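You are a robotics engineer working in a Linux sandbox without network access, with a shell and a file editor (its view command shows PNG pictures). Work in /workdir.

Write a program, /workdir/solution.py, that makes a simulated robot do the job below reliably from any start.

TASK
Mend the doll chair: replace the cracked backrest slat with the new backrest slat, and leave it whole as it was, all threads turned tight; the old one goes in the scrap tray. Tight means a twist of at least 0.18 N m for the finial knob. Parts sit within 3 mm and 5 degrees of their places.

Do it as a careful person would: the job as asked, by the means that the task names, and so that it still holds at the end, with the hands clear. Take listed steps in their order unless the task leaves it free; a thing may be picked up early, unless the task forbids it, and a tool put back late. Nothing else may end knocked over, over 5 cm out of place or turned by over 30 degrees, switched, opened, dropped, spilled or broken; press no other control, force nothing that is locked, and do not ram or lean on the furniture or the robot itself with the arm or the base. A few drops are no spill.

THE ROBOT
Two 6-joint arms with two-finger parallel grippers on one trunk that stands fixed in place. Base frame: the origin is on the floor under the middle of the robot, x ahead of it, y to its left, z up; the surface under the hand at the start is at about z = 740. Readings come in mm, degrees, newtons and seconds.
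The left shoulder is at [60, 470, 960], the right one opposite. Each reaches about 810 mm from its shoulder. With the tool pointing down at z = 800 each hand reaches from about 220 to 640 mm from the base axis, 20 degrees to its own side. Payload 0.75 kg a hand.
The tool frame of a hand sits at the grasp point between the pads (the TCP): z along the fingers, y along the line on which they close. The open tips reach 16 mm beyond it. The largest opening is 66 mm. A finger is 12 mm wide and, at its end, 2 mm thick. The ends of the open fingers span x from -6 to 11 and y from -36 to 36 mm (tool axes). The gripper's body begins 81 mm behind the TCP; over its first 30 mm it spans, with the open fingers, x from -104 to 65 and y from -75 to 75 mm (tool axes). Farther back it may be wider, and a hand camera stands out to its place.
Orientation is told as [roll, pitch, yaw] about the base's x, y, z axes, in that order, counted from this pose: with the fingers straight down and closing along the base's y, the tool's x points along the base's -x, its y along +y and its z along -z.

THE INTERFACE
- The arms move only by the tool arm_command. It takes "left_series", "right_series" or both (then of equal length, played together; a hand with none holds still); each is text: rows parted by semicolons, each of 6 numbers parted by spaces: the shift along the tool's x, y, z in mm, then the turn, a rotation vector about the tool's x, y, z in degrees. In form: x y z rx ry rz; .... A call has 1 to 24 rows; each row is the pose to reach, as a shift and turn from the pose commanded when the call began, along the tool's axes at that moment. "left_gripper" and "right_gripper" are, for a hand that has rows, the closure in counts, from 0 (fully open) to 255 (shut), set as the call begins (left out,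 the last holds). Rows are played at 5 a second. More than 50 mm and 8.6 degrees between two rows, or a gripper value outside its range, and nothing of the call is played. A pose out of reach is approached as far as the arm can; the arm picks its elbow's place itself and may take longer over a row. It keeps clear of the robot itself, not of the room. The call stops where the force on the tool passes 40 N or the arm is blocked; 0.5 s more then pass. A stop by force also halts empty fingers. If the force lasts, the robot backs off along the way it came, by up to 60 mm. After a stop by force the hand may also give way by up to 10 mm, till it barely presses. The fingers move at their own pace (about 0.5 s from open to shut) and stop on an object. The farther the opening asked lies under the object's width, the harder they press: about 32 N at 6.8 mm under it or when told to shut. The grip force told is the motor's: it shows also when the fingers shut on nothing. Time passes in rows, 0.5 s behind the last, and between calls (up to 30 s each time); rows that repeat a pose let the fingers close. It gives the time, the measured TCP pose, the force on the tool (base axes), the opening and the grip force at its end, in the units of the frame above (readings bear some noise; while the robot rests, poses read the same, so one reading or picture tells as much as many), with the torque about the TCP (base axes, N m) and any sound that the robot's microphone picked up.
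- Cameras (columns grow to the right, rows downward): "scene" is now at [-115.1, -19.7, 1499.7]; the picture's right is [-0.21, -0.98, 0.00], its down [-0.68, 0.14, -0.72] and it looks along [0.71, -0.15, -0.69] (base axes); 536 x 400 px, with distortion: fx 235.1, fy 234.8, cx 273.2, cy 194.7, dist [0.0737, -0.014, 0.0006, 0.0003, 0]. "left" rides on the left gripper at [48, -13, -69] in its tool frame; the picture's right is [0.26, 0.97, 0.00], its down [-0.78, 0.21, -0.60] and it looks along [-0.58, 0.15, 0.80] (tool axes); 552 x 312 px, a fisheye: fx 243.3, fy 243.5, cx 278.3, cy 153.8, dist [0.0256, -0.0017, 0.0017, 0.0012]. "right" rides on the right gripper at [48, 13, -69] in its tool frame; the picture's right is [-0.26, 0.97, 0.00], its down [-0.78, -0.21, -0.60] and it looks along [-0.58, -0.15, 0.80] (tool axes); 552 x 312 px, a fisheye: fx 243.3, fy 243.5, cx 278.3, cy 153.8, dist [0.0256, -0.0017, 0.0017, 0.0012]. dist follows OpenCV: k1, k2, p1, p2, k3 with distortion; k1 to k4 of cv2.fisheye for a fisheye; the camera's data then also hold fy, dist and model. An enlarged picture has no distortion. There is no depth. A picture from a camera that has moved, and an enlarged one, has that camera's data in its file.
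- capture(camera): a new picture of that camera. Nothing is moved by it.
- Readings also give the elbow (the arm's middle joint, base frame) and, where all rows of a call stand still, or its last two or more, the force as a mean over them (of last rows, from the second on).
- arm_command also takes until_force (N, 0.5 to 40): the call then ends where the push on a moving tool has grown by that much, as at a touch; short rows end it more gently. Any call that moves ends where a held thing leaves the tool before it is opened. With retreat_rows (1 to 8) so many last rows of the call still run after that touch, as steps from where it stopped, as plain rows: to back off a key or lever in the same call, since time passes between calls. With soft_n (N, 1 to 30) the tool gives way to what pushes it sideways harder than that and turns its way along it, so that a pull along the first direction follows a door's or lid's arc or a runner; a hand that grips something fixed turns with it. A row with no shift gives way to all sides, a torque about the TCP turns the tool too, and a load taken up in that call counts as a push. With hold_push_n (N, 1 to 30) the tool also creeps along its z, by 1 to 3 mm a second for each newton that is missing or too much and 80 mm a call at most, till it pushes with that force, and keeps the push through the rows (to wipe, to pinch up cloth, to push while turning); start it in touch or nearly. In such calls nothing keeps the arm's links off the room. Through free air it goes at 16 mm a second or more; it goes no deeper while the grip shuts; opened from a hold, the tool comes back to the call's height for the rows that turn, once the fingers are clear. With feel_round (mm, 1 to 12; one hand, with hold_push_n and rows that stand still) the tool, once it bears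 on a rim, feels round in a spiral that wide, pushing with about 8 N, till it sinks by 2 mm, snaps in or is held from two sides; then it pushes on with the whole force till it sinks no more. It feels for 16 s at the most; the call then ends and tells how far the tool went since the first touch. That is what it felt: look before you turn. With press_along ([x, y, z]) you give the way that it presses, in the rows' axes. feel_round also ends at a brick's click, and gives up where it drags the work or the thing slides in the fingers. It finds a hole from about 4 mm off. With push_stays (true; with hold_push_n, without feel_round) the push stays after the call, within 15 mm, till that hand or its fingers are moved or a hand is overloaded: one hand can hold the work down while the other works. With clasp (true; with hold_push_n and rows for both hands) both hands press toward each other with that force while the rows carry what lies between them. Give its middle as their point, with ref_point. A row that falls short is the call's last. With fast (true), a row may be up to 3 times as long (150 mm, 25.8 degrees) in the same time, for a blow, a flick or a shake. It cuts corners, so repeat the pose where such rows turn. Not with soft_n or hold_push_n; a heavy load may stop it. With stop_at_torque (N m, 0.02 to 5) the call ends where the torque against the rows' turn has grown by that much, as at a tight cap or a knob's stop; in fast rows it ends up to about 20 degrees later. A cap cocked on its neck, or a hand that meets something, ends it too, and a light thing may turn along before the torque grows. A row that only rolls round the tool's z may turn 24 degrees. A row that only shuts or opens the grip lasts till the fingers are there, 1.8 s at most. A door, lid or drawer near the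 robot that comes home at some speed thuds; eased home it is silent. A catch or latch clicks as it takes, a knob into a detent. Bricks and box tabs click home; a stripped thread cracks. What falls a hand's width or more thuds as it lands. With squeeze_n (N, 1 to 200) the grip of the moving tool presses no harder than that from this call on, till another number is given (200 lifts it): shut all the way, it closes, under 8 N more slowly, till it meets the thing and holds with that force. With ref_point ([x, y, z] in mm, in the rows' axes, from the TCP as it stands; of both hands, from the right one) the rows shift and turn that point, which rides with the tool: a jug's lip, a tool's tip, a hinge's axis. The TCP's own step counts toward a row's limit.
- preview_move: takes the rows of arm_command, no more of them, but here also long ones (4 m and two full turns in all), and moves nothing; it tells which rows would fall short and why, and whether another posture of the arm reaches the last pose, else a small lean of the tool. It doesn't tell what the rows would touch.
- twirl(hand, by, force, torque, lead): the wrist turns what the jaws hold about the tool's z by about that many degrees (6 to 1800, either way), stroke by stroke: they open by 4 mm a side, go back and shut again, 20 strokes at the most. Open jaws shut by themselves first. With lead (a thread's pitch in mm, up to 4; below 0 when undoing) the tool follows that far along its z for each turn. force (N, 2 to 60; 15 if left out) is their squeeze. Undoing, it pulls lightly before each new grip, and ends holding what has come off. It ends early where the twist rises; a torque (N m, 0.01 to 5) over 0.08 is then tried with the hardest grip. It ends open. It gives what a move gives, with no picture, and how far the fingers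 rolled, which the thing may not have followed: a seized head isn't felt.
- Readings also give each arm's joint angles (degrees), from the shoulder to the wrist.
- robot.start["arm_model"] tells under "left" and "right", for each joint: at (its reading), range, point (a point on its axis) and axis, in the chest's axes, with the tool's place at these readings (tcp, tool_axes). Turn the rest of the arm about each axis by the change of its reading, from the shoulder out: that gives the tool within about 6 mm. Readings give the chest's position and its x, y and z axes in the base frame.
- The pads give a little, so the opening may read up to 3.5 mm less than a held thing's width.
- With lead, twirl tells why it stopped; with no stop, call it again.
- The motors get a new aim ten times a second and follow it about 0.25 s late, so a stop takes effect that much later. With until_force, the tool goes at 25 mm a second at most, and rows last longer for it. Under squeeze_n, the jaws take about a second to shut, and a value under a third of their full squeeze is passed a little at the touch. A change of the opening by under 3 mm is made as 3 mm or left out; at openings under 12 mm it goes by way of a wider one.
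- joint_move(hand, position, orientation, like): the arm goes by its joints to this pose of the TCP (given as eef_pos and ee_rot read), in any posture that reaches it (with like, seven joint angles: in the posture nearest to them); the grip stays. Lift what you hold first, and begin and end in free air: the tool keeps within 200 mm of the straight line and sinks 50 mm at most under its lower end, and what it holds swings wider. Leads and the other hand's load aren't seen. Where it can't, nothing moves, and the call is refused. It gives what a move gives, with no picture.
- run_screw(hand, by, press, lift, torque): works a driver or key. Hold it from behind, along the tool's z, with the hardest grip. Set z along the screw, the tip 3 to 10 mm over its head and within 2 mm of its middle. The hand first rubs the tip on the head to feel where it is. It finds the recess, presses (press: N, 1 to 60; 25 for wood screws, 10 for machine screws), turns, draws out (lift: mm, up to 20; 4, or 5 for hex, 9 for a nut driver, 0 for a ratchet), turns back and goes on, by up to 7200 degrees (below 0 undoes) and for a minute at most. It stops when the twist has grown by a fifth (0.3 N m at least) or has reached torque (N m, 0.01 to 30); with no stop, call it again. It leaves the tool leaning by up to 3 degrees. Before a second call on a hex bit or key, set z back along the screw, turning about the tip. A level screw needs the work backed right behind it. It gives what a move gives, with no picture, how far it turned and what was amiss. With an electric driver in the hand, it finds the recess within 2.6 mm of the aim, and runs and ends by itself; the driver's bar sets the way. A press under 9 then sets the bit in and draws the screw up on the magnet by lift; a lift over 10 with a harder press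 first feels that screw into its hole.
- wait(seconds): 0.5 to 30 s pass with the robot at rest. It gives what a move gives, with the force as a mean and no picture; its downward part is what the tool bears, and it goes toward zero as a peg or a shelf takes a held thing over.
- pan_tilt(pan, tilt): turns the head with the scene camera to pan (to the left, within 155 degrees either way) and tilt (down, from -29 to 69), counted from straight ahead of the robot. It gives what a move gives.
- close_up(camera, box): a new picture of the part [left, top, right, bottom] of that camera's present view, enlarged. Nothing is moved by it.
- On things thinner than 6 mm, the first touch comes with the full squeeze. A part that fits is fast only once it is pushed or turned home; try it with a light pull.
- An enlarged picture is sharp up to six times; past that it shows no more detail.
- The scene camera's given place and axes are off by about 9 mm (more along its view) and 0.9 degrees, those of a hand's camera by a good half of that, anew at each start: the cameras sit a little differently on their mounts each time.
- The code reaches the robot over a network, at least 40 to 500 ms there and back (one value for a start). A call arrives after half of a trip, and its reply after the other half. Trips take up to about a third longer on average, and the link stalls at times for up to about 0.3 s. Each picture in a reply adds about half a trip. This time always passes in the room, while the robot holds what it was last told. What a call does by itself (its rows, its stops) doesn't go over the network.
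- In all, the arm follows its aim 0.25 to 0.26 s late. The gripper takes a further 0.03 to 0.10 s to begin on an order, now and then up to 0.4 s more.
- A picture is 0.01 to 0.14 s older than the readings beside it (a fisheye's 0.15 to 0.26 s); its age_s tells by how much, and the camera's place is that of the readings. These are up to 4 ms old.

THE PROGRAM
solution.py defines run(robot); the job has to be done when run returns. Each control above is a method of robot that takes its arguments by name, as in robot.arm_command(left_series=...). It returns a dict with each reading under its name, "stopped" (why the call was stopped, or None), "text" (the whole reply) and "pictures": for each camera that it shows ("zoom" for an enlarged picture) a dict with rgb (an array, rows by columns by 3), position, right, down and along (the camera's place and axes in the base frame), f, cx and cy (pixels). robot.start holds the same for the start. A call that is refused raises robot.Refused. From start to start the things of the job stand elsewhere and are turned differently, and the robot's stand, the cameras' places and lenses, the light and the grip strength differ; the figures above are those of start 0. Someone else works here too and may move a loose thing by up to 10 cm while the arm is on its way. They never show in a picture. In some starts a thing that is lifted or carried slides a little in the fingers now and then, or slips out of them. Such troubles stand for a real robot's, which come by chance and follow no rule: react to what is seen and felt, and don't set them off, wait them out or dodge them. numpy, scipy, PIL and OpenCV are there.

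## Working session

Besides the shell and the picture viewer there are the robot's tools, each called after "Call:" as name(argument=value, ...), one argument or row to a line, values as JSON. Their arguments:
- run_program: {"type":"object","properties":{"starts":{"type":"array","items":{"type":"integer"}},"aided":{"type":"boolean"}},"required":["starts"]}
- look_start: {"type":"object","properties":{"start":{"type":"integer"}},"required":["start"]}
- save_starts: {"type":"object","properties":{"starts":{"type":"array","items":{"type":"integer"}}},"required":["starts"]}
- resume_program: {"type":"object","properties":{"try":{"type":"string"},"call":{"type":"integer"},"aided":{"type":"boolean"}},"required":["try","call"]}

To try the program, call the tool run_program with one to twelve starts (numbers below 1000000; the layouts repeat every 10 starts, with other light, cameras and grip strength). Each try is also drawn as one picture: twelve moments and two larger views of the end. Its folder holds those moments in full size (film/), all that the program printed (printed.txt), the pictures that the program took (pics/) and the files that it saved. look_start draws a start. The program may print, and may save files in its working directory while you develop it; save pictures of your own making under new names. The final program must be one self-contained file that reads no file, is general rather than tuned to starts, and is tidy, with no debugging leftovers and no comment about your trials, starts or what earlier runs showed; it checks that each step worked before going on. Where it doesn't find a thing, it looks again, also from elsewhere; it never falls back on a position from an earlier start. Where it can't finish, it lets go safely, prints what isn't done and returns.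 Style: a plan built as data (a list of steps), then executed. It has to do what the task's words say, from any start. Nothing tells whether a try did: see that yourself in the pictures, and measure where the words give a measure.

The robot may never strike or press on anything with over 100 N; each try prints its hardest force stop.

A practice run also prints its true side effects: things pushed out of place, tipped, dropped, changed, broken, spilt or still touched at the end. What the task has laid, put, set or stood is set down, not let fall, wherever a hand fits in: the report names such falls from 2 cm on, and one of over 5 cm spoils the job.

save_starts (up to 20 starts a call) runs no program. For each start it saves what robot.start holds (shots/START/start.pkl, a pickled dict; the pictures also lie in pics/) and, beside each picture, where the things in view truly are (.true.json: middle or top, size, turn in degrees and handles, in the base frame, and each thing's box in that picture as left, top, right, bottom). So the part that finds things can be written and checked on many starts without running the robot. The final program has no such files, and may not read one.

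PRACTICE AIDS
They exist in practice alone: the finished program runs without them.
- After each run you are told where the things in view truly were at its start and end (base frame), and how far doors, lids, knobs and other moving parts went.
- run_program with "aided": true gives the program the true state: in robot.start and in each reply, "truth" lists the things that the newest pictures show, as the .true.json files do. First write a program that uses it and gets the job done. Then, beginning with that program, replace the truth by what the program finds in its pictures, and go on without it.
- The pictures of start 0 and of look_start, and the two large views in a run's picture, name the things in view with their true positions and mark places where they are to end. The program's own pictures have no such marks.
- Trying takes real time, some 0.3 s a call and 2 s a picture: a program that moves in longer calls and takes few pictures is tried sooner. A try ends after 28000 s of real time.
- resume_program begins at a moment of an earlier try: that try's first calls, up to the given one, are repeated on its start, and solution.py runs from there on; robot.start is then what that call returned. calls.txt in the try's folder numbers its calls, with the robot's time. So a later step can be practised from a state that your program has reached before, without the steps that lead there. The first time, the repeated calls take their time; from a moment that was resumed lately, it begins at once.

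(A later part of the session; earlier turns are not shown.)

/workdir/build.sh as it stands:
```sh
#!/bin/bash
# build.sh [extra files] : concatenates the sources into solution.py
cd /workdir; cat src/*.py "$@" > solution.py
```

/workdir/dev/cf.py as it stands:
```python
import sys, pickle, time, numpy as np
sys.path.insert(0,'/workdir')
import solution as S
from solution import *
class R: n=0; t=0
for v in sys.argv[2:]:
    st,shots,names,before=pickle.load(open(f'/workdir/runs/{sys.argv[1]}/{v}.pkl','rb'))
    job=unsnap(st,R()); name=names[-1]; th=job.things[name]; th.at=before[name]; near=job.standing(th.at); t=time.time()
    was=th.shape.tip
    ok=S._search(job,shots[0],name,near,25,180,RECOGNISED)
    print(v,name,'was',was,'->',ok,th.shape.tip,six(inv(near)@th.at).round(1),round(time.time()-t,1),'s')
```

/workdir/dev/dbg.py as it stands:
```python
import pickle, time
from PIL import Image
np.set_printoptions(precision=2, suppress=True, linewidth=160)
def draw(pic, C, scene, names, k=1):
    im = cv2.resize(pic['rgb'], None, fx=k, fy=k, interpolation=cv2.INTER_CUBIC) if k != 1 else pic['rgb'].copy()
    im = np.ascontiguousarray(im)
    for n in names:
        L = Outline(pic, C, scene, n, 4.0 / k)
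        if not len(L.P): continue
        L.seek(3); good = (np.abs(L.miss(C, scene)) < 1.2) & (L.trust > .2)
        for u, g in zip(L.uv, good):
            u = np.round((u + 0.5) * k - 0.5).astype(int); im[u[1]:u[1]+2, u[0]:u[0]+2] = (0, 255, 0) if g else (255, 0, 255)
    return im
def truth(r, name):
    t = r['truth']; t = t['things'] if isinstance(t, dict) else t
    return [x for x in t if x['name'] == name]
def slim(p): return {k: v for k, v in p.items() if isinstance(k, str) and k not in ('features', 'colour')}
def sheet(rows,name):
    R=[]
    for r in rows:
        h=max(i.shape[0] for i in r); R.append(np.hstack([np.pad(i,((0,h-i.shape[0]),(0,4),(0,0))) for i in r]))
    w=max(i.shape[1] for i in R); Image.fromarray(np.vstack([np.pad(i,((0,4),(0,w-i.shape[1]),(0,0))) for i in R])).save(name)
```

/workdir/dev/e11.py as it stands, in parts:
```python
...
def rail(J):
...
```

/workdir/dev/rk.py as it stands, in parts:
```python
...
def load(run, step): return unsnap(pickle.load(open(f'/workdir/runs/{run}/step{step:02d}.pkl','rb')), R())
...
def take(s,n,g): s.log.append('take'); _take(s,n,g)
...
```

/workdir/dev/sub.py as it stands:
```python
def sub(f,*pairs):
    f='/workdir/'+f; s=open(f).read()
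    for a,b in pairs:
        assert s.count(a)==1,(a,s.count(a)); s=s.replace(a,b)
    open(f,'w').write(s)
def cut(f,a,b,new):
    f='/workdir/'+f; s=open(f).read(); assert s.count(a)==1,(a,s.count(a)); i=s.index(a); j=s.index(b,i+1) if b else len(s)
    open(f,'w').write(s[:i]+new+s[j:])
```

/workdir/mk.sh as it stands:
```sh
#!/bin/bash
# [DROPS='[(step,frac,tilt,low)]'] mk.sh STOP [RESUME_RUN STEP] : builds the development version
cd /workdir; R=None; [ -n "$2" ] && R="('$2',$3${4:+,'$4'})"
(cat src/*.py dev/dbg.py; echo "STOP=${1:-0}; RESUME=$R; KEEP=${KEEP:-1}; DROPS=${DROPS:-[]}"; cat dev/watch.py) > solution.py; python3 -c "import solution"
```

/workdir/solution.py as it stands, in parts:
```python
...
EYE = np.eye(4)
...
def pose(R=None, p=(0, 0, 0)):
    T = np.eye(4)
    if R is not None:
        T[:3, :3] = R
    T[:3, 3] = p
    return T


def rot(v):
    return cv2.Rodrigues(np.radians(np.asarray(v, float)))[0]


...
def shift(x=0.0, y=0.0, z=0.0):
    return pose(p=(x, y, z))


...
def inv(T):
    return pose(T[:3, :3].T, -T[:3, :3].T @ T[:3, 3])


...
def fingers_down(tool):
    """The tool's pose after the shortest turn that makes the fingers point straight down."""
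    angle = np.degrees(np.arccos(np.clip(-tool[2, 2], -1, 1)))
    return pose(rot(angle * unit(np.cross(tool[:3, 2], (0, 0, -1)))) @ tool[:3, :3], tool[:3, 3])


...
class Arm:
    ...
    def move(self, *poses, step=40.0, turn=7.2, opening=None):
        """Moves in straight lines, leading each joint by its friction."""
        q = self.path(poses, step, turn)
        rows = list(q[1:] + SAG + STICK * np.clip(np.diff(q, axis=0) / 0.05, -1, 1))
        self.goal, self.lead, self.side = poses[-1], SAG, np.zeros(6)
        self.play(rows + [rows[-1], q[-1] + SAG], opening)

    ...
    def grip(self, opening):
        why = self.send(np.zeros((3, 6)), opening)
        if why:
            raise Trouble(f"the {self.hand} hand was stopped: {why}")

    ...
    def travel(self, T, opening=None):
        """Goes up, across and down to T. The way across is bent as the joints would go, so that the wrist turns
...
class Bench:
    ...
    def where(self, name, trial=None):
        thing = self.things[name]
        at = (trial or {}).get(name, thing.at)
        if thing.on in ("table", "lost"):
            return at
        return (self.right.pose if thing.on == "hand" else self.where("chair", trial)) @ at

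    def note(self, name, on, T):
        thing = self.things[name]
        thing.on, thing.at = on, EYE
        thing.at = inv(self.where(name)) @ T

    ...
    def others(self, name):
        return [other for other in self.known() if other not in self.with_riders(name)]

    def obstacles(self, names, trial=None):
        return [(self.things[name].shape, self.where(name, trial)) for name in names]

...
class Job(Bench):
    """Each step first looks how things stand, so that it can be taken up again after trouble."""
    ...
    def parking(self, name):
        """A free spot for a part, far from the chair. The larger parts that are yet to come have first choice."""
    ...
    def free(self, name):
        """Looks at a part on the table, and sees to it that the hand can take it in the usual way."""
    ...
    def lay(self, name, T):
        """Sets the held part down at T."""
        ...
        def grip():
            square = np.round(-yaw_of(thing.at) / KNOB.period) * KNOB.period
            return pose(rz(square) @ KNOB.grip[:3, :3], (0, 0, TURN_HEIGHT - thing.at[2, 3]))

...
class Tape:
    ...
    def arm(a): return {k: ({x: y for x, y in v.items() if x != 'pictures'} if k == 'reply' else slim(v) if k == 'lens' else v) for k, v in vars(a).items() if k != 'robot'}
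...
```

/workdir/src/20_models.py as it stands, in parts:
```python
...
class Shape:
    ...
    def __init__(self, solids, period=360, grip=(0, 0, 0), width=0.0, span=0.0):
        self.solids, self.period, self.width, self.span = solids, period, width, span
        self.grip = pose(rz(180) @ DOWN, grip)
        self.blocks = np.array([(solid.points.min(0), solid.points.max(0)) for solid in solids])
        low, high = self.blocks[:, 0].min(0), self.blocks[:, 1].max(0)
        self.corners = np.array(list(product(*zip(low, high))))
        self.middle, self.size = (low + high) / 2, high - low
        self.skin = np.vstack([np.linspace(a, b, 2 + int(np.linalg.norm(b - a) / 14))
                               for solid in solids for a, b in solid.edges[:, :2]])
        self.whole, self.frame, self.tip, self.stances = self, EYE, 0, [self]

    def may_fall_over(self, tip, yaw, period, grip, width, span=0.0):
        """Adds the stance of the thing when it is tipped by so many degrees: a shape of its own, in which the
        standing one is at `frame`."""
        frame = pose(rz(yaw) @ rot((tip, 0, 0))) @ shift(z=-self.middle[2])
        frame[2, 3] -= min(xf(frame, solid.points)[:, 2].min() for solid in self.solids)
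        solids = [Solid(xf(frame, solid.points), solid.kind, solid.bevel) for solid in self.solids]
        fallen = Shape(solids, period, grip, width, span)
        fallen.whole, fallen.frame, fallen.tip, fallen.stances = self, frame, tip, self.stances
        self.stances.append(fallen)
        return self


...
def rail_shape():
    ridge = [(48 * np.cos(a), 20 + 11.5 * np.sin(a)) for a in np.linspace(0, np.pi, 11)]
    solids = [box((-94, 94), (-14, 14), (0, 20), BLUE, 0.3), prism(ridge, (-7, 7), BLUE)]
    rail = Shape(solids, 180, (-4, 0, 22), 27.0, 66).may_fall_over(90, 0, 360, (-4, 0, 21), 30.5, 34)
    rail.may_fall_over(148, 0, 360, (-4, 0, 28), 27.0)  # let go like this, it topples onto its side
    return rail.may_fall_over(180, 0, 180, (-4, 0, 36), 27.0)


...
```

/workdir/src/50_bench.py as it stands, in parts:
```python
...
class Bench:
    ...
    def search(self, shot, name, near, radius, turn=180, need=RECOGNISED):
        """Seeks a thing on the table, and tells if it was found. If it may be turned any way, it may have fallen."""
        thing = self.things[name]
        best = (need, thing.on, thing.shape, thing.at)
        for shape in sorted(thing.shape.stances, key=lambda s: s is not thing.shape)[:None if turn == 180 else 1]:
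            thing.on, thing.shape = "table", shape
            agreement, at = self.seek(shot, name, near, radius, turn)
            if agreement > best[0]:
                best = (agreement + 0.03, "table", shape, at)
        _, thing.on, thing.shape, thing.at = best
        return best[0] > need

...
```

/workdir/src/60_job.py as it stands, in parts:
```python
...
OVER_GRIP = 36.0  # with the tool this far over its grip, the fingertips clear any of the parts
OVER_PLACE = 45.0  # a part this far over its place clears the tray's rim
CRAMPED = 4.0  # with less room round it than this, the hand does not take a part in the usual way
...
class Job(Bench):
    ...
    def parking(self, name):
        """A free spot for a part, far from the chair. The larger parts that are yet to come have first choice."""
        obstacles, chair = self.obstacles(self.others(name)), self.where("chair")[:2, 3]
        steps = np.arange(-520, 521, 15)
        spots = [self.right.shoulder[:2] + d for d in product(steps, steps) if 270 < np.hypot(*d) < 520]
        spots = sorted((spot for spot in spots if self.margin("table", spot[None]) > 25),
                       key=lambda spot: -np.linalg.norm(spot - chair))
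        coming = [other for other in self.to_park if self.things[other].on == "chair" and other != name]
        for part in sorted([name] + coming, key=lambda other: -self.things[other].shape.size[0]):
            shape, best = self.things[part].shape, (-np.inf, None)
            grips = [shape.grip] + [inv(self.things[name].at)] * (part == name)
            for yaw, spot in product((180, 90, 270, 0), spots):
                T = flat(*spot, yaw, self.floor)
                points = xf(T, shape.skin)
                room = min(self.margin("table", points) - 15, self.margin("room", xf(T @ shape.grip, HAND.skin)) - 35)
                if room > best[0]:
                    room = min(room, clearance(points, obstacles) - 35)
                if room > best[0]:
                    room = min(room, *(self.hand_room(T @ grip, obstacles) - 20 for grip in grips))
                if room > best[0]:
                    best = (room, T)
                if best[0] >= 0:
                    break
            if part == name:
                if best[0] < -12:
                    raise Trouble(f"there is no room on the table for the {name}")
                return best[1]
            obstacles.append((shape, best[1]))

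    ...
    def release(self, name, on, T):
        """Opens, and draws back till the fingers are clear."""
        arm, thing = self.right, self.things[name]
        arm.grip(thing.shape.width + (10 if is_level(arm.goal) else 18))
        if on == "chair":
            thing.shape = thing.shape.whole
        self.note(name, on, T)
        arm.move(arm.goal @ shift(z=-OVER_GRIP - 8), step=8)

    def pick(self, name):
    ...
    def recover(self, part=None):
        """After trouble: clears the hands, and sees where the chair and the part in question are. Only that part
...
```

```bash
cd /workdir; sed -i "s/kinds=\[('rail',0,'moved').*/kinds=eval(sys.argv[2])/" dev/rk.py; OMP_NUM_THREADS=1 timeout 500 python3 dev/rk.py 20 "[('left knob',4,'any'),('left knob',3,'any')]"
cat > dev/flip.py <<'E'

_park = Job.park
def park_(self, name):
    """DEV: puts the first knob on its head, then has pick bring it back."""
    th = self.things[name]; arm = self.right
    T = self.parking(name)
    arm.travel(shift(z=50) @ T @ inv(th.at))
    G = shift(z=22) @ T @ inv(th.at)
    for lean in (55, -55, 45, -45):
        try: arm.move(G @ pose(rot((0, lean, 0))), step=10, turn=4); break
        except Trouble: pass
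    arm.grip(45); arm.move(arm.goal @ shift(z=-60), step=10); self.note(name, 'lost', T)
    arm.move(fingers_down(shift(z=100) @ arm.goal))
    for _ in range(6):
        self.free(name); self.take(name, th.shape.grip); i = th.shape.stances.index(th.shape); print('DEV stance', th.shape.tip)
        if i == 0: raise SystemExit
        stance = th.shape.stances[i + 1]
        th.shape, th.at = stance, th.at @ th.shape.frame @ inv(stance.frame)
        try: self.lay(name, self.parking(name))
        except Trouble as e: print('DEV', e)
        if th.shape.tip == 180: break
    print('DEV now', th.shape.tip); Job.park = _park; _park(self, name)
Job.park = park_
E
KEEP=1 ./mk.sh 6; cat dev/flip.py >> solution.py; python3 -c "import solution"
```

```text
('left knob', 4, 'any') {'ok:take+take+take+take': 9, 'ok:take+take+take': 8}
     1 FAIL:take+take+take:turn_over>lay>release 87(505,-411,-81,w198)
     1 FAIL:rake:free>make_room>rake>rake 80(624,-618,-62,w37)
     1 FAIL:take+take+take+take:turn_over>lay>release 87(584,-632,-159,w53)
('left knob', 3, 'any') {'ok:take+take+take': 12, 'ok:take+take': 5}
     1 FAIL:take+take:turn_over>lay>release 87(505,-411,-81,w198)
     1 FAIL:rake:free>make_room>rake>rake 80(624,-618,-62,w37)
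     1 FAIL:take+take+take:turn_over>lay>release 87(584,-632,-159,w53)
```

Call:
run_program(
  starts=[92,98],
)

```text
start 92: the program ran to its end; ended at 491 s after 147 calls; force stops 1, the hardest at 40 N; side effects: none; picture: runs/064_start92/film.png
truly, at the start (base frame, mm): doll chair middle [387.0, -103.0, 864.0], turned -80.0 degrees; backrest slat middle [318.0, -327.0, 763.0], turned -103.0 degrees; backrest slat middle [450.0, -92.0, 937.0], turned -80.0 degrees; crest rail middle [450.0, -92.0, 977.0], turned -80.0 degrees; finial knob middle [437.0, -18.0, 998.0], turned -80.0 degrees; finial knob middle [463.0, -166.0, 998.0], turned -80.0 degrees; cracked backrest slat middle [450.0, -92.0, 891.0], turned -80.0 degrees; doll scrap top [478.0, -355.0, 744.0], turned -55.0 degrees; scrap tray middle [478.0, -355.0, 755.0], turned -55.0 degrees
truly, at the end (base frame, mm): doll chair middle [398.0, -69.0, 864.0], turned 166.0 degrees; backrest slat middle [318.0, -327.0, 763.0], turned -103.0 degrees; backrest slat middle [382.0, -131.0, 937.0], turned 165.0 degrees; crest rail middle [382.0, -131.0, 977.0], turned 166.0 degrees; finial knob middle [571.0, -448.0, 753.0], turned 2.0 degrees; finial knob middle [310.0, -113.0, 998.0], turned 166.0 degrees; cracked backrest slat middle [382.0, -131.0, 891.0], turned 166.0 degrees; doll scrap top [478.0, -355.0, 744.0], turned -55.0 degrees; scrap tray middle [478.0, -355.0, 755.0], turned -55.0 degrees; long spacer middle [348.0, 373.0, 750.0], turned -180.0 degrees; short spacer middle [322.0, 302.0, 750.0], turned 0.0 degrees; long spacer middle [346.0, 444.0, 750.0], turned 1.0 degrees; short spacer middle [414.0, 301.0, 750.0], turned 2.0 degrees; long spacer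 middle [484.0, 372.0, 750.0], turned -1.0 degrees; long spacer middle [482.0, 443.0, 750.0], turned 179.0 degrees; short spacer middle [506.0, 302.0, 750.0], turned -1.0 degrees
steps 5

start 98: the program ran to its end; ended at 389 s after 130 calls; force stops 0; side effects: none; picture: runs/064_start98/film.png
truly, at the start (base frame, mm): doll chair middle [412.0, -93.0, 864.0], turned -107.0 degrees; backrest slat middle [309.0, -315.0, 763.0], turned -96.0 degrees; backrest slat middle [474.0, -112.0, 937.0], turned -107.0 degrees; crest rail middle [474.0, -112.0, 977.0], turned -107.0 degrees; finial knob middle [495.0, -40.0, 998.0], turned -107.0 degrees; finial knob middle [452.0, -183.0, 998.0], turned -107.0 degrees; cracked backrest slat middle [474.0, -112.0, 891.0], turned -107.0 degrees; doll scrap top [477.0, -303.0, 744.0], turned -98.0 degrees; long spacer middle [346.0, 444.0, 750.0], turned 1.0 degrees; long spacer middle [348.0, 373.0, 750.0], turned -180.0 degrees; short spacer middle [322.0, 302.0, 750.0], turned 0.0 degrees; scrap tray middle [477.0, -303.0, 755.0], turned -98.0 degrees; long spacer middle [482.0, 443.0, 750.0], turned 179.0 degrees
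truly, at the end (base frame, mm): doll chair middle [391.0, -86.0, 864.0], turned 165.0 degrees; backrest slat middle [309.0, -315.0, 763.0], turned -96.0 degrees; backrest slat middle [375.0, -148.0, 937.0], turned 165.0 degrees; crest rail middle [375.0, -148.0, 977.0], turned 165.0 degrees; finial knob middle [368.0, -532.0, 757.0], turned 28.0 degrees; finial knob middle [302.0, -129.0, 998.0], turned 165.0 degrees; cracked backrest slat middle [375.0, -148.0, 891.0], turned 165.0 degrees; doll scrap top [477.0, -303.0, 744.0], turned -98.0 degrees; long spacer middle [348.0, 373.0, 750.0], turned -180.0 degrees; short spacer middle [322.0, 302.0, 750.0], turned 0.0 degrees; long spacer middle [346.0, 444.0, 750.0], turned 1.0 degrees; scrap tray middle [477.0, -303.0, 755.0], turned -98.0 degrees; short spacer middle [414.0, 301.0, 750.0], turned 2.0 degrees; long spacer middle [484.0, 372.0, 750.0], turned -1.0 degrees; long spacer middle [482.0, 443.0, 750.0], turned 179.0 degrees; short spacer middle [506.0, 302.0, 750.0], turned -1.0 degrees
steps 5
```

```bash
cd /workdir; for d in runs/064_*; do echo $d; sed -n '/== step 5/,$p' $d/dev.txt | grep -v "^$" | cut -c1-150 | head -60; done
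```

```text
runs/064_start92
== step 5 call 82 t 193 real 428 done: unscrew the left knob
  v016 c90 t214 search15 FAIL | left knob r9/34 d[0.6 -20.  0.  0.  -0.  -4.5]
  v017 c90 t214 search140L90 ok | left knob r27/33 d[0.6 -24.3  0.4 -0.  -0. -90.4]
  v018 c93 t227 lookL90 ok | left knob r68/76 d[0.7 0.1 -0.7 0.2 -0.  0.6]
     settle 2 [-0.1  0.8  0.6 -0.  -0.3  0.1];     sink [-0.1  0.6  1.5 -0.1 -0.4 -0. ] F [0.4, -0.9, 2.0]
DEV stance 90
  v019 c103 t262 lookL128 ok | left knob r45/52,s35/39 d[-0.5 -0. -2.5 -0. -1.8 -0.6]
     settle 2 [ 0.   2.3 -1.9  0.5  0.6 -0.2];     sink [ 1.2  2.2  0.1  0.4  0.1 -0.2] F [-4.4, 0.9, 2.5]
  v020 c109 t275 lookL128 FAIL | left knob r23/77 d[-8.8 -0.4 -0.8 -0.  0. -1.3]
  v021 c110 t275 search25L90 ok | left knob r46/64 d[-13.8 -0.  -2.  0.  0.2  0.8]
   [call 111 t 280.9 STOP stopped in row 3 (right hand): the force on the tool passed its limit at 40 N (the readings are from after the stop); the co
could not lay the left knob aside: the right arm was stopped: stopped in row 3 (right hand): the force on the tool passed its limit at 40 N (the readi
could not lay the left knob aside: there is no room on the table for the left knob
could not lay the left knob aside: there is no room on the table for the left knob
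could not lay the left knob aside: there is no room on the table for the left knob
could not lay the left knob aside: there is no room on the table for the left knob
could not lay the left knob aside: there is no room on the table for the left knob
not done: lay the left knob aside
not done: unscrew the right knob
not done: lay the right knob aside
not done: lay the rail aside
not done: lay the sound slat aside
not done: put the cracked slat in the scrap tray
not done: fit the new slat
not done: put the sound slat back
not done: put the rail back
not done: put the right knob back
not done: tighten the right knob
not done: put the left knob back
not done: tighten the left knob
not done: put the chair back where it stood
not done: clear the hands
runs/064_start98
== step 5 call 81 t 164 real 375 done: unscrew the left knob
  v016 c90 t187 search15 ok | left knob r22/33 d[-36.1 -6.3  0.  -0.  -0.1  3.8]
  v017 c93 t191 look FAIL | left knob r23/75 d[0.4 0.5 0.4 0.1 0. 0.9]
  v018 c94 t191 search25L160 ok | left knob r69/73 d[-2.4 0.7 0.1 0.1 -0.1 1. ]
could not lay the left knob aside: the left knob lies otherwise than it seemed from above
could not lay the left knob aside: there is no room on the table for the left knob
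could not lay the left knob aside: there is no room on the table for the left knob
could not lay the left knob aside: there is no room on the table for the left knob
could not lay the left knob aside: there is no room on the table for the left knob
could not lay the left knob aside: there is no room on the table for the left knob
not done: lay the left knob aside
not done: unscrew the right knob
not done: lay the right knob aside
not done: lay the rail aside
not done: lay the sound slat aside
not done: put the cracked slat in the scrap tray
not done: fit the new slat
not done: put the sound slat back
not done: put the rail back
not done: put the right knob back
not done: tighten the right knob
not done: put the left knob back
not done: tighten the left knob
not done: put the chair back where it stood
not done: clear the hands
```

```bash
cd /workdir; python3 - <<'E'
import pickle,numpy as np
L=pickle.load(open('runs/064_start92/log.pkl','rb'))
for n,name,kw,r in L:
    if 100<=n<=114 and name=='arm_command':
        s=kw.get('right_series','').split(';')
        print(n,len(s),'first',s[0].strip(),'| last',s[-1].strip(),'\n    ->',r['right_eef_pos'],r['right_ee_rot'],'F',r['right_ft_force'],'q',r['right_joint angles'],'elbow',r['right_elbow'],r['stopped'])
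    if n==111: print(kw['right_series'][:600])
E
ls runs/064_start92/film
```

```text
100 14 first -0.134 -0.525 -0.603 -1.156 -1.292 -6.786 | last -1.311 -9.667 -5.734 -13.187 -14.169 -82.447 
    -> [573.6, -475.2, 1066.6] [3.5, -43.1, 87.0] F [-3.3, 1.0, -0.7] q [-15.3, 42.4, 0.0, 34.1, 44.7, 111.7, -89.5] elbow [297.1, -535.0, 1141.9] None
101 11 first 17.454 -0.892 19.198 0.561 0.174 0.149 | last 169.095 -14.484 185.426 2.114 -0.030 2.561 
    -> [578.4, -474.2, 817.5] [3.1, -42.7, 84.2] F [0.2, 0.7, 0.9] q [-15.2, 50.5, 0.0, 67.6, 42.3, 78.4, -115.7] elbow [320.1, -539.9, 1104.9] None
104 5 first 10.889 -2.661 7.642 0.348 -0.807 -0.061 | last 23.165 -2.006 22.863 -0.242 -1.689 -0.332 
    -> [578.9, -473.1, 783.7] [3.1, -44.7, 84.4] F [-3.2, 1.1, 0.3] q [-15.6, 55.1, 0.0, 66.5, 44.4, 77.1, -119.1] elbow [329.8, -544.9, 1083.2] None
105 10 first 5.116 8.165 -11.652 -0.920 0.356 1.924 | last -1.029 -1.854 2.468 0.059 -0.161 -0.342 
    -> [579.6, -473.6, 783.7] [3.7, -44.5, 84.1] F [-4.7, 0.8, 2.4] q [-15.5, 55.4, 0.0, 65.7, 44.0, 77.6, -118.4] elbow [331.0, -544.9, 1081.0] None
106 7 first 3.196 0.157 0.244 0.050 0.161 0.104 | last 10.264 -0.234 7.422 0.090 0.191 0.159 
    -> [580.9, -473.8, 773.7] [3.1, -44.4, 84.4] F [-4.4, 0.9, 2.5] q [-15.5, 56.6, 0.0, 65.4, 44.3, 76.6, -119.3] elbow [332.9, -546.0, 1075.1] None
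107 3 first 0.000 0.000 0.000 0.000 0.000 0.000 | last 0.000 0.000 0.000 0.000 0.000 0.000 
    -> [581.7, -473.8, 773.6] [2.9, -44.4, 84.5] F [-2.2, 0.9, 1.1] q [-15.5, 56.6, 0.0, 65.4, 44.3, 76.4, -119.3] elbow [332.9, -546.0, 1075.1] None
108 8 first -2.360 -1.132 -15.512 0.460 0.390 0.006 | last -4.463 0.575 -45.107 -0.173 -0.115 -0.189 
    -> [577.6, -497.1, 798.0] [4.3, -44.8, 84.5] F [1.2, 0.1, -1.0] q [-18.0, 55.5, 0.0, 62.6, 42.6, 82.2, -118.2] elbow [326.9, -557.1, 1080.8] None
111 17 first -25.582 5.772 -30.346 -0.177 0.159 0.207 | last -197.205 16.486 -156.104 0.309 50.712 -2.280 
    -> [577.1, -497.0, 844.7] [3.5, -44.8, 85.4] F [-1.3, 0.1, 1.4] q [-18.0, 50.4, 0.0, 63.0, 42.2, 85.5, -115.6] elbow [315.9, -553.0, 1104.9] stopped in row 3 (right hand): the force on the tool passed its limit at 40 N (the readings are from after the stop); the commanded pose is now the measured one
-25.582 5.772 -30.346 -0.177 0.159 0.207; -53.657 6.508 -60.284 0.220 0.328 -0.593; -80.077 10.882 -86.944 0.013 0.248 -0.871; -108.323 14.842 -113.609 -0.070 -0.356 -1.250; -134.366 19.685 -140.275 -0.411 -0.331 -1.642; -160.161 24.723 -166.950 -0.810 -0.239 -2.075; -179.335 27.928 -188.011 -1.986 -0.340 -1.911; -189.755 27.471 -186.027 -1.099 6.890 -2.757; -192.159 25.937 -182.077 -0.749 13.181 -2.750; -194.381 24.389 -178.166 -0.394 19.471 -2.736; -196.424 22.826 -174.310 -0.034 25.762 -2.715; -198.295 21.245 -170.527 0.330 32.053 -2.687; -193.854 17.595 -160.467 -0.226 38.330 -2.223; -195.
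112 3 first -1.413 -0.908 -1.852 0.297 0.125 -0.201 | last -1.413 -0.908 -1.852 0.297 0.125 -0.201 
    -> [577.4, -497.0, 844.3] [3.4, -44.8, 85.4] F [1.0, -0.6, -0.2] q [-18.0, 50.5, 0.0, 63.0, 42.3, 85.4, -115.7] elbow [315.9, -553.0, 1104.9] None
113 24 first -9.973 -0.856 -11.867 0.308 0.464 -0.406 | last -156.168 15.309 -158.481 -2.406 -0.019 -2.175 
    -> [571.7, -497.8, 1067.1] [3.6, -45.0, 88.5] F [-6.2, 1.7, -1.8] q [-18.0, 46.9, 0.0, 26.3, 47.6, 116.9, -89.3] elbow [306.8, -549.9, 1120.8] None
114 1 first -1.086 0.841 -1.484 0.208 0.318 -0.203 | last -1.086 0.841 -1.484 0.208 0.318 -0.203 
    -> [571.2, -498.1, 1067.4] [3.7, -44.9, 88.5] F [-6.1, 2.1, -2.2] q [-18.0, 47.1, 0.0, 25.9, 47.6, 117.3, -89.1] elbow [306.8, -549.9, 1120.8] None
00_0s.png
01_22s.png
02_49s.png
03_67s.png
04_92s.png
05_120s.png
06_146s.png
07_185s.png
08_223s.png
09_271s.png
10_406s.png
11_491s.png
```

View /workdir/runs/064_start92/film.png

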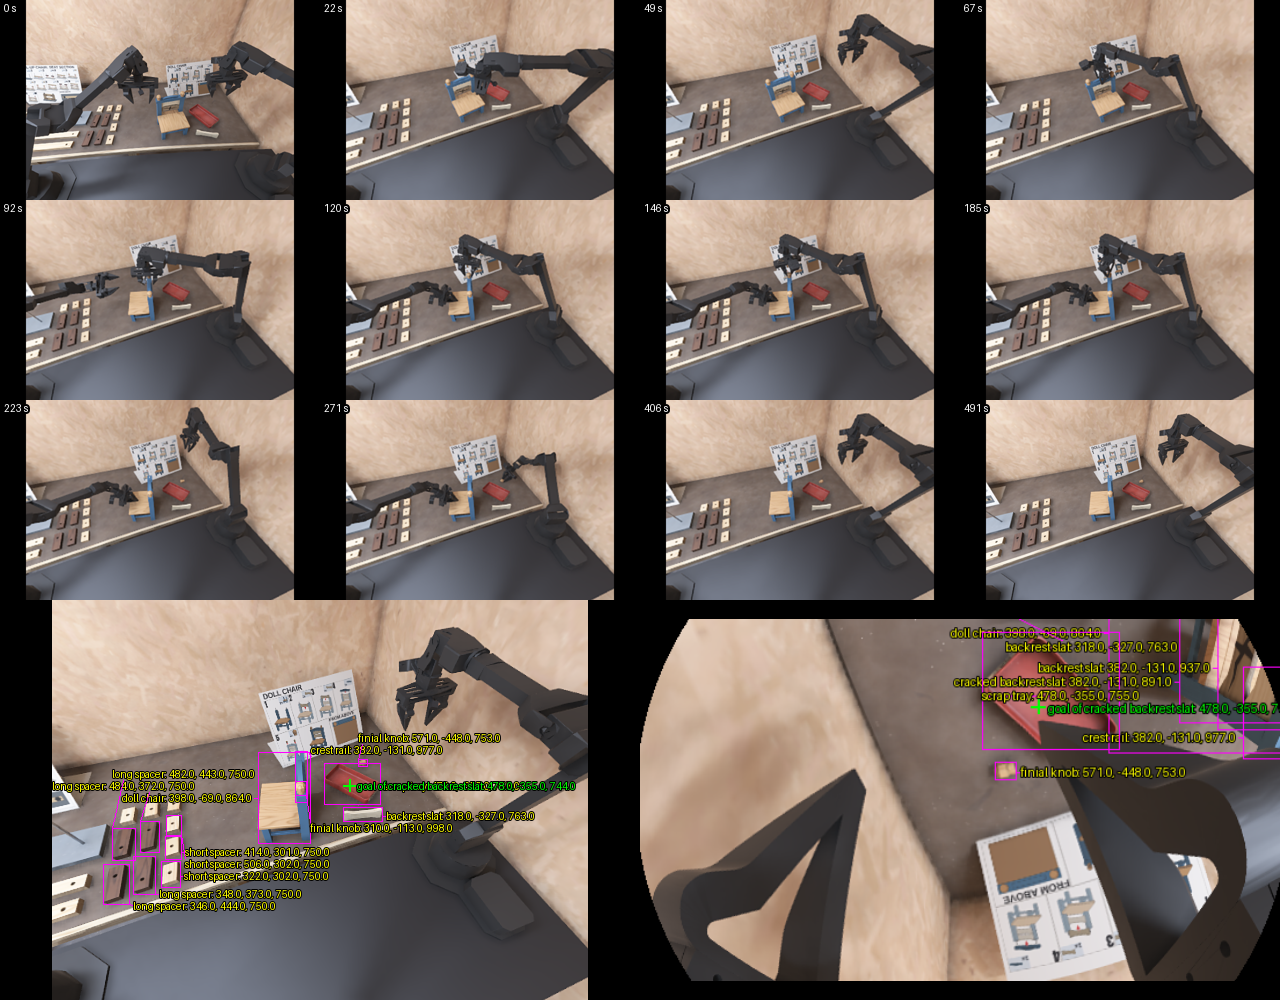

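```bash
cd /workdir; python3 - <<'E'
exec(open('dev/sub.py').read())
sub('src/60_job.py',
("""            grips = [shape.grip] + [inv(self.things[name].at)] * (part == name)
""","""            grips = [shape.grip] + [held, held @ BACK_OFF] * (part == name)
"""),
("""        obstacles, chair = self.obstacles(self.others(name)), self.where("chair")[:2, 3]
        steps""","""        obstacles, chair, held = self.obstacles(self.others(name)), self.where("chair")[:2, 3], inv(self.things[name].at)
        steps"""),
("""        arm.move(arm.goal @ shift(z=-OVER_GRIP - 8), step=8)
""","""        arm.move(arm.goal @ BACK_OFF, step=8)
"""),
("""OVER_PLACE = 45.0""","""BACK_OFF = shift(z=-OVER_GRIP - 8)  # how the tool draws back from a part that it has let go
OVER_PLACE = 45.0"""))
sub('src/60_job.py',
("""        obstacles, chair, held = self.obstacles(self.others(name)), self.where("chair")[:2, 3], inv(self.things[name].at)
        steps = np.arange(-520, 521, 15)
""","""        obstacles, chair = self.obstacles(self.others(name)), self.where("chair")[:2, 3]
        held, steps = inv(self.things[name].at), np.arange(-520, 521, 15)
"""))
E
awk 'length>120' src/*.py
cat > dev/flip.py <<'E'

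_park = Job.park; _phase = [0]
def park_(self, name):
    """DEV: puts the first knob on its head, then has pick bring it back."""
    th = self.things[name]; arm = self.right
    if _phase[0] == 0:
        _phase[0] = 1
        T = self.parking(name)
        arm.travel(shift(z=50) @ T @ inv(th.at))
        G = shift(z=22) @ T @ inv(th.at)
        for lean in (55, -55, 45, -45):
            try: arm.move(G @ pose(rot((0, lean, 0))), step=10, turn=4); break
            except Trouble: pass
        arm.grip(45); arm.move(arm.goal @ shift(z=-60), step=10); self.note(name, 'lost', T)
        arm.move(fingers_down(shift(z=100) @ arm.goal))
    while _phase[0] < 6:
        _phase[0] += 1
        try:
            self.free(name); self.take(name, th.shape.grip); i = th.shape.stances.index(th.shape); print('DEV stance', th.shape.tip)
            if i in (0, 4): break
            stance = th.shape.stances[max(i + 1, 2 + (_phase[0] > 2))]
            th.shape, th.at = stance, th.at @ th.shape.frame @ inv(stance.frame)
            self.lay(name, self.parking(name))
        except Trouble as e: print('DEV', e); self.recover(name); th = self.things[name]
    _phase[0] = 9
    print('DEV now', th.shape.tip); _park(self, name)
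Job.park = park_
E
KEEP=1 ./mk.sh 6 064_start98 5; cat dev/flip.py >> solution.py; python3 -c "import solution"; OMP_NUM_THREADS=1 timeout 500 python3 dev/rk.py 20 "[('left knob',4,'any'),('rail',2,'any'),('rail',3,'any'),('rail',0,'moved'),('sound slat',1,'any')]"
```

```text
('left knob', 4, 'any') {'ok:take+take+take+take': 10, 'ok:take+take+take': 9}
     1 FAIL:rake:free>make_room>rake>rake 80(624,-618,-62,w37)
('rail', 2, 'any') {}
     1 FAIL:rake+take:turn_over>parking 80(509,-599,15,w56)
     5 FAIL:take+take:turn_over>parking 81(622,-586,152,w86) 84(435,-443,-6,w212) 88(438,-568,39,w97)
     8 FAIL:take:turn_over>parking 82(313,-500,-98,w175) 86(553,-518,38,w112) 89(560,-465,-30,w116)
     4 FAIL:take:turn_over>lay>travel 83(435,-504,-94,w181) 87(372,-546,-178,w138) 83(546,-584,27,w102)
     1 FAIL:rake:free>make_room>rake>rake 85(640,-484,84,w86)
     1 FAIL:rake+take:turn_over>lay>travel 85(539,-576,165,w68)
('rail', 3, 'any') {'ok:rake': 2}
     2 FAIL:take+take+take:turn_over>parking 81(622,-586,152,w86) 86(484,-551,34,w94)
     11 FAIL:take+take:turn_over>parking 82(313,-500,-98,w175) 84(435,-443,-6,w212) 86(553,-518,38,w112)
     4 FAIL:take+take:turn_over>lay>travel 83(435,-504,-94,w181) 87(372,-546,-178,w138) 83(546,-584,27,w102)
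     1 FAIL:rake:free>make_room>rake>rake 85(640,-484,84,w86)
('rail', 0, 'moved') {'ok:rake': 8, 'ok:take': 5, 'ok:rake+take': 2, 'ok:': 4}
     1 FAIL:rake:free>sight>travel 83(606,-641,-174,w44)
('sound slat', 1, 'any') {'ok:': 16, 'ok:rake+take': 1, 'ok:take': 1}
     1 FAIL:rake+rake+rake+rake+rake:free 83(601,-504,170,w94)
     1 FAIL:rake:free>make_room>rake>rake 84(630,-590,167,w64)
```

Call:
resume_program(
  try="064_start98",
  call=81,
)

```text
start 98: the program ran to its end; ended at 515 s after 164 calls; force stops 0; side effects: doll frame is still touched; picture: runs/065_start98/film.png
truly, at the start (base frame, mm): doll chair middle [412.0, -93.0, 864.0], turned -107.0 degrees; backrest slat middle [309.0, -315.0, 763.0], turned -96.0 degrees; backrest slat middle [474.0, -112.0, 937.0], turned -107.0 degrees; crest rail middle [474.0, -112.0, 977.0], turned -107.0 degrees; finial knob middle [495.0, -40.0, 998.0], turned -107.0 degrees; finial knob middle [452.0, -183.0, 998.0], turned -107.0 degrees; cracked backrest slat middle [474.0, -112.0, 891.0], turned -107.0 degrees; doll scrap top [477.0, -303.0, 744.0], turned -98.0 degrees; long spacer middle [346.0, 444.0, 750.0], turned 1.0 degrees; long spacer middle [348.0, 373.0, 750.0], turned -180.0 degrees; short spacer middle [322.0, 302.0, 750.0], turned 0.0 degrees; scrap tray middle [477.0, -303.0, 755.0], turned -98.0 degrees; long spacer middle [482.0, 443.0, 750.0], turned 179.0 degrees
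truly, at the end (base frame, mm): doll chair middle [393.0, -89.0, 864.0], turned 164.0 degrees; backrest slat middle [309.0, -315.0, 763.0], turned -96.0 degrees; crest rail middle [376.0, -151.0, 977.0], turned 164.0 degrees; finial knob middle [329.0, -538.0, 753.0], turned 90.0 degrees; finial knob middle [303.0, -130.0, 998.0], turned 164.0 degrees; cracked backrest slat middle [376.0, -151.0, 891.0], turned 164.0 degrees; doll scrap top [477.0, -303.0, 744.0], turned -98.0 degrees; scrap tray middle [477.0, -303.0, 755.0], turned -98.0 degrees; short spacer middle [414.0, 301.0, 750.0], turned 2.0 degrees; short spacer middle [506.0, 302.0, 750.0], turned -1.0 degrees; short spacer middle [322.0, 302.0, 750.0], turned 0.0 degrees; leaflet middle [748.0, -288.0, 873.0], turned -82.0 degrees; short spacer middle [596.0, 301.0, 750.0], turned -2.0 degrees; long spacer middle [484.0, 372.0, 750.0], turned -1.0 degrees; long spacer middle [348.0, 373.0, 750.0], turned -180.0 degrees
steps 6
```

```bash
cd /workdir; for d in runs/065_*; do echo $d; cat $d/dev.txt | grep -v "^$\|^not done\|settle" | cut -c1-130 | head -70; done
```

```text
runs/065_start98
    search15 False no guesses
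  v001 c90 t187 search140L90 ok | left knob r31/33 d[-114.6 -12.7  0.4  0.  -0.  -23.8]
  v002 c93 t197 lookL90 ok | left knob r70/76 d[-0.6 0.7 -0.  0.1 -0.  0.2]
DEV stance 90
  v003 c102 t224 lookL128 ok | left knob r54/60 d[0.4 0. -0.2 -0. -0.2 -0.5]
  v004 c109 t238 lookL128 ok | left knob r63/77 d[-0. -0.8 0.2 0.2 -0.  1.8]
  v005 c110 t238 search25L128 FAIL | left knob r63/75 d[-0.1 0.4 -0.3 -0.2 0.  0.3]
  v006 c112 t244 search15L128 ok | left knob r33/35 d[-0. -0.8 1. -0.1 -0.  0.3]
  v007 c115 t249 lookL128 ok | left knob r73/77 d[-0.2 0.8 -0.5 0.2 0.1 -0.4]
DEV stance 128
  v008 c124 t273 lookL160 ok | left knob r45/58 d[0.5 -0.1 0.1 -0.  0.1 -0.2]
  v009 c131 t287 lookL160 ok | left knob r73/77 d[0.1 -0.3 0.4 0.3 0.1 -0. ]
  v010 c133 t291 search15L160 ok | left knob r29/31 d[0.2 -0.3 0.6 -0.1 -0.3 0.5]
  v011 c136 t295 lookL160 ok | left knob r69/72 d[-0.7 0.4 -0.1 0.1 0. -0.9]
DEV stance 160
  v012 c145 t316 lookL180 ok | left knob r53/56,s10/13 d[0.6 0. -0.3 0.  0.1 0.2]
  v013 c152 t329 lookL180 ok | left knob r69/72 d[0.3 0.1 0.2 0.2 -0. -0.2]
  v014 c154 t333 search15L180 ok | left knob r32/35 d[0. -0.9 0.  0.1 -0.2 -0.1]
  v015 c157 t337 lookL180 ok | left knob r66/70 d[0.2 0.8 0.5 0.2 -0.1 0.3]
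DEV stance 180
DEV now 180
  v016 c167 t358 lookL160 ok | left knob r43/54,s16/22 d[0.3 -0.1 -1.6 0. -0.3 0.2]
  v017 c174 t372 lookL160 ok | left knob r67/69 d[0.5 -0.1 0.7 -0.1 -0. -0.1]
  v018 c176 t375 search15L160 ok | left knob r28/32 d[-0.8 0.5 0.2 -0.1 -0.3 0.5]
  v019 c179 t379 lookL160 ok | left knob r67/72 d[0.2 -0.5 0.1 -0.  0. -0.3]
  v020 c190 t406 lookL128 ok | left knob r49/58,s25/30 d[1.  0.2 0.3 -0.1 -0.3 -1.6]
  v021 c197 t419 lookL128 ok | left knob r67/72 d[-0.1 -0.8 0.2 0.1 0.  0.8]
  v022 c199 t422 search15L128 ok | left knob r35/35 d[0.7 -0.4 1. -0. -0.  0.1]
  v023 c202 t427 lookL128 ok | left knob r74/76 d[-0.5 0.7 -0.3 0.2 0.1 -0.3]
  v024 c213 t457 lookL90 ok | left knob r42/60 d[0.4 -0.1 0. -0. -1.6 0.6]
  v025 c220 t471 lookL90 ok | left knob r75/78 d[-0.5 0.9 0.6 -0.1 0.2 0.7]
  v026 c222 t474 search15L90 ok | left knob r28/31 d[0.5 0.5 0. -0.1 -0.1 -0.4]
  v027 c225 t479 lookL90 ok | left knob r61/76 d[-0.5 -0.4 -0.2 -0.1 0.  0.2]
  v028 c226 t479 search25L90 FAIL | left knob r60/75 d[0.1 0.1 0.  0.2 -0.1 -0.4]
  v029 c237 t501 lookL90 ok | left knob r54/59,s15/21 d[0.2 -0.1 -0.1 0. -0.3 -0.3]
  v030 c244 t514 lookL90 ok | left knob r64/76 d[-0.6 -0.  0.2 0. -0.  0.3]
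  v031 c245 t514 search25L90 FAIL | left knob r65/77 d[-0. -0.1 0.1 0. -0.  0.1]
== step 6 call 245 t 514 real 1152 
```

```bash
cd /workdir; cp -r src /tmp/src_new; sed -i 's/\[held, held @ BACK_OFF\]/[held]/' src/60_job.py; KEEP=1 ./mk.sh 0;  OMP_NUM_THREADS=1 timeout 500 python3 dev/rk.py 20 "[('rail',2,'any'),('rail',3,'any'),('rail',0,'moved'),('sound slat',1,'any')]"; cp /tmp/src_new/60_job.py src/60_job.py; grep -n "held @" src/60_job.py
```

```text
('rail', 2, 'any') {}
     1 FAIL:rake+take:turn_over>parking 80(509,-599,15,w56)
     5 FAIL:take+take:turn_over>parking 81(622,-586,152,w86) 84(435,-443,-6,w212) 88(438,-568,39,w97)
     8 FAIL:take:turn_over>parking 82(313,-500,-98,w175) 86(553,-518,38,w112) 89(560,-465,-30,w116)
     4 FAIL:take:turn_over>lay>travel 83(435,-504,-94,w181) 87(372,-546,-178,w138) 83(546,-584,27,w102)
     1 FAIL:rake:free>make_room>rake>rake 85(640,-484,84,w86)
     1 FAIL:rake+take:turn_over>lay>travel 85(539,-576,165,w68)
('rail', 3, 'any') {'ok:rake': 2}
     2 FAIL:take+take+take:turn_over>parking 81(622,-586,152,w86) 86(484,-551,34,w94)
     11 FAIL:take+take:turn_over>parking 82(313,-500,-98,w175) 84(435,-443,-6,w212) 86(553,-518,38,w112)
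     4 FAIL:take+take:turn_over>lay>travel 83(435,-504,-94,w181) 87(372,-546,-178,w138) 83(546,-584,27,w102)
     1 FAIL:rake:free>make_room>rake>rake 85(640,-484,84,w86)
('rail', 0, 'moved') {'ok:rake': 8, 'ok:take': 5, 'ok:rake+take': 2, 'ok:': 4}
     1 FAIL:rake:free>sight>travel 83(606,-641,-174,w44)
('sound slat', 1, 'any') {'ok:': 16, 'ok:rake+take': 1, 'ok:take': 1}
     1 FAIL:rake+rake+rake+rake+rake:free 83(601,-504,170,w94)
     1 FAIL:rake:free>make_room>rake>rake 84(630,-590,167,w64)
285:            grips = [shape.grip] + [held, held @ BACK_OFF] * (part == name)
```

```bash
cd /workdir; grep -n "v06[0-3]\|v070" runs/051_start88/dev.txt | cut -c1-140; python3 - <<'E'
from PIL import Image
a=[Image.open(f'/workdir/runs/051_start88/{v}.jpg') for v in ('v062','v070')]
w=sum(i.width for i in a); h=max(i.height for i in a); o=Image.new('RGB',(w,h)); x=0
for i in a: o.paste(i,(x,0)); x+=i.width
o.save('/workdir/pics/r148.png'); print(o.size)
E
```

```text
109:  v060 c311 t624 look ok | rail r88/141,s29/80 d[2.6  1.9  9.1  0.1 -15.8 -0.3]
111:  v061 c318 t639 look FAIL | rail r85/196 d[-0.  0.1 0. -0. -0.  0.2]
112:  v062 c319 t639 search25 FAIL | rail r48/106 d[-13.7  0.5  0.  -0.  0.  0.1]
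114:  v063 c327 t660 search15 FAIL | rail r40/79 d[4.  1.9 0. -0.  0.  0.2]
122:  v070 c344 t698 search25 FAIL | rail r21/102 d[-32.  4.4  0.  0.  0.1 -3.6]
(888, 442)
```

View /workdir/pics/r148.png

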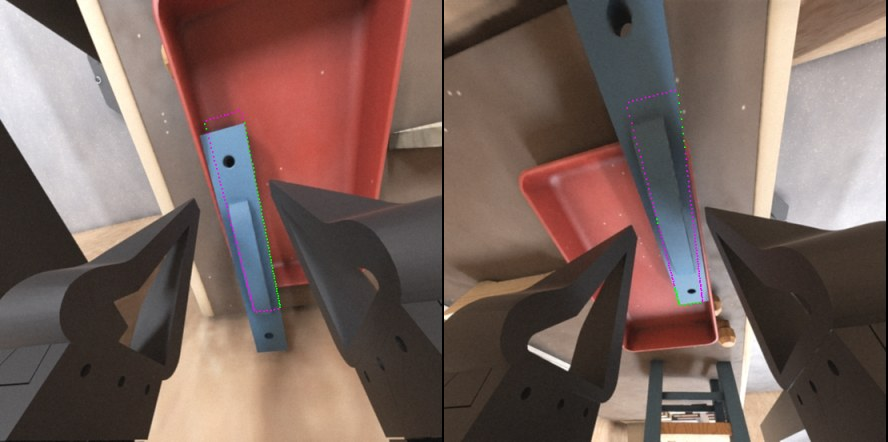

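```bash
cd /workdir; python3 - <<'E'
exec(open('dev/sub.py').read())
sub('src/20_models.py',
("""        self.whole, self.frame, self.tip, self.stances = self, EYE, 0, [self]
""","""        self.whole, self.frame, self.tip, self.stances, self.stable = self, EYE, 0, [self], True
"""),
("""    def may_fall_over(self, tip, yaw, period, grip, width, span=0.0):
""","""    def may_fall_over(self, tip, yaw, period, grip, width, span=0.0, stable=True):
"""),
("""        fallen.whole, fallen.frame, fallen.tip, fallen.stances = self, frame, tip, self.stances
""","""        fallen.whole, fallen.frame, fallen.tip, fallen.stances, fallen.stable = self, frame, tip, self.stances, stable
"""),
("""    rail.may_fall_over(148, 0, 360, (-4, 0, 28), 27.0)  # let go""","""    rail.may_fall_over(148, 0, 360, (-4, 0, 28), 27.0, stable=False)  # let go"""))
sub('src/50_bench.py',
("""        for shape in sorted(thing.shape.stances, key=lambda s: s is not thing.shape)[:None if turn == 180 else 1]:
""","""        stances = sorted((s for s in thing.shape.stances if s.stable), key=lambda s: s is not thing.shape)
        for shape in stances if turn == 180 else stances[:1]:
"""))
E
awk 'length>120' src/*.py; KEEP=1 ./mk.sh 0; python3 dev/cf.py 059_start80 v002 v008 v012; python3 dev/cf.py 051_start88 v062 v070;  python3 dev/cf.py 060_start92 v072; python3 dev/cf.py 060_start98 v093; ./build.sh; python3 -m pyflakes solution.py 2>&1 | head; python3 -c "import solution"; wc solution.py; grep -n -i "trial\b\|start \|run \|debug\|TODO" solution.py | head -30; cp solution.py dev/final_candidate_2.py; rm -rf src_bak_ctx11; cp -r src src_bak_ctx11
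```

```text
v002 rail was 0 -> True 180 [-2.8 -0.9  0.   0.1  1.6  0. ] 1.0 s
v008 rail was 148 -> True 90 [-0.7 15.8 -0.4  0.3  0.1  0.3] 0.7 s
v012 rail was 90 -> True 90 [ 0.7  0.1  0.1  0.2 -0.   0. ] 0.7 s
v062 rail was 0 -> False 0 [0. 0. 0. 0. 0. 0.] 0.8 s
v070 rail was 0 -> False 0 [0.  0.  0.3 0.  0.  0. ] 0.7 s
v072 rail was 180 -> True 0 [ 2.5  0.5 -0.9  0.2  0.2  0.1] 0.7 s
v093 right knob was 0 -> True 180 [-0.  -0.7  0.7  0.1 -0.1  0.5] 1.6 s
python3.13: No module named pyflakes
 1923 11992 96126 solution.py
793:    def where(self, name, trial=None):
795:        at = (trial or {}).get(name, thing.at)
798:        return (self.right.pose if thing.on == "hand" else self.where("chair", trial)) @ at
826:    def scene(self, trial=None):
827:        return {name: (self.things[name].shape.solids, self.where(name, trial)) for name in self.known()}
836:    def obstacles(self, names, trial=None):
837:        return [(self.things[name].shape, self.where(name, trial)) for name in names]
866:        start = {name: (first or {}).get(name, self.things[name].at) for name in names}
1422:            tools = [shift(z=36) @ T for T in way(start @ leant, via @ grip, goal @ grip)]
```

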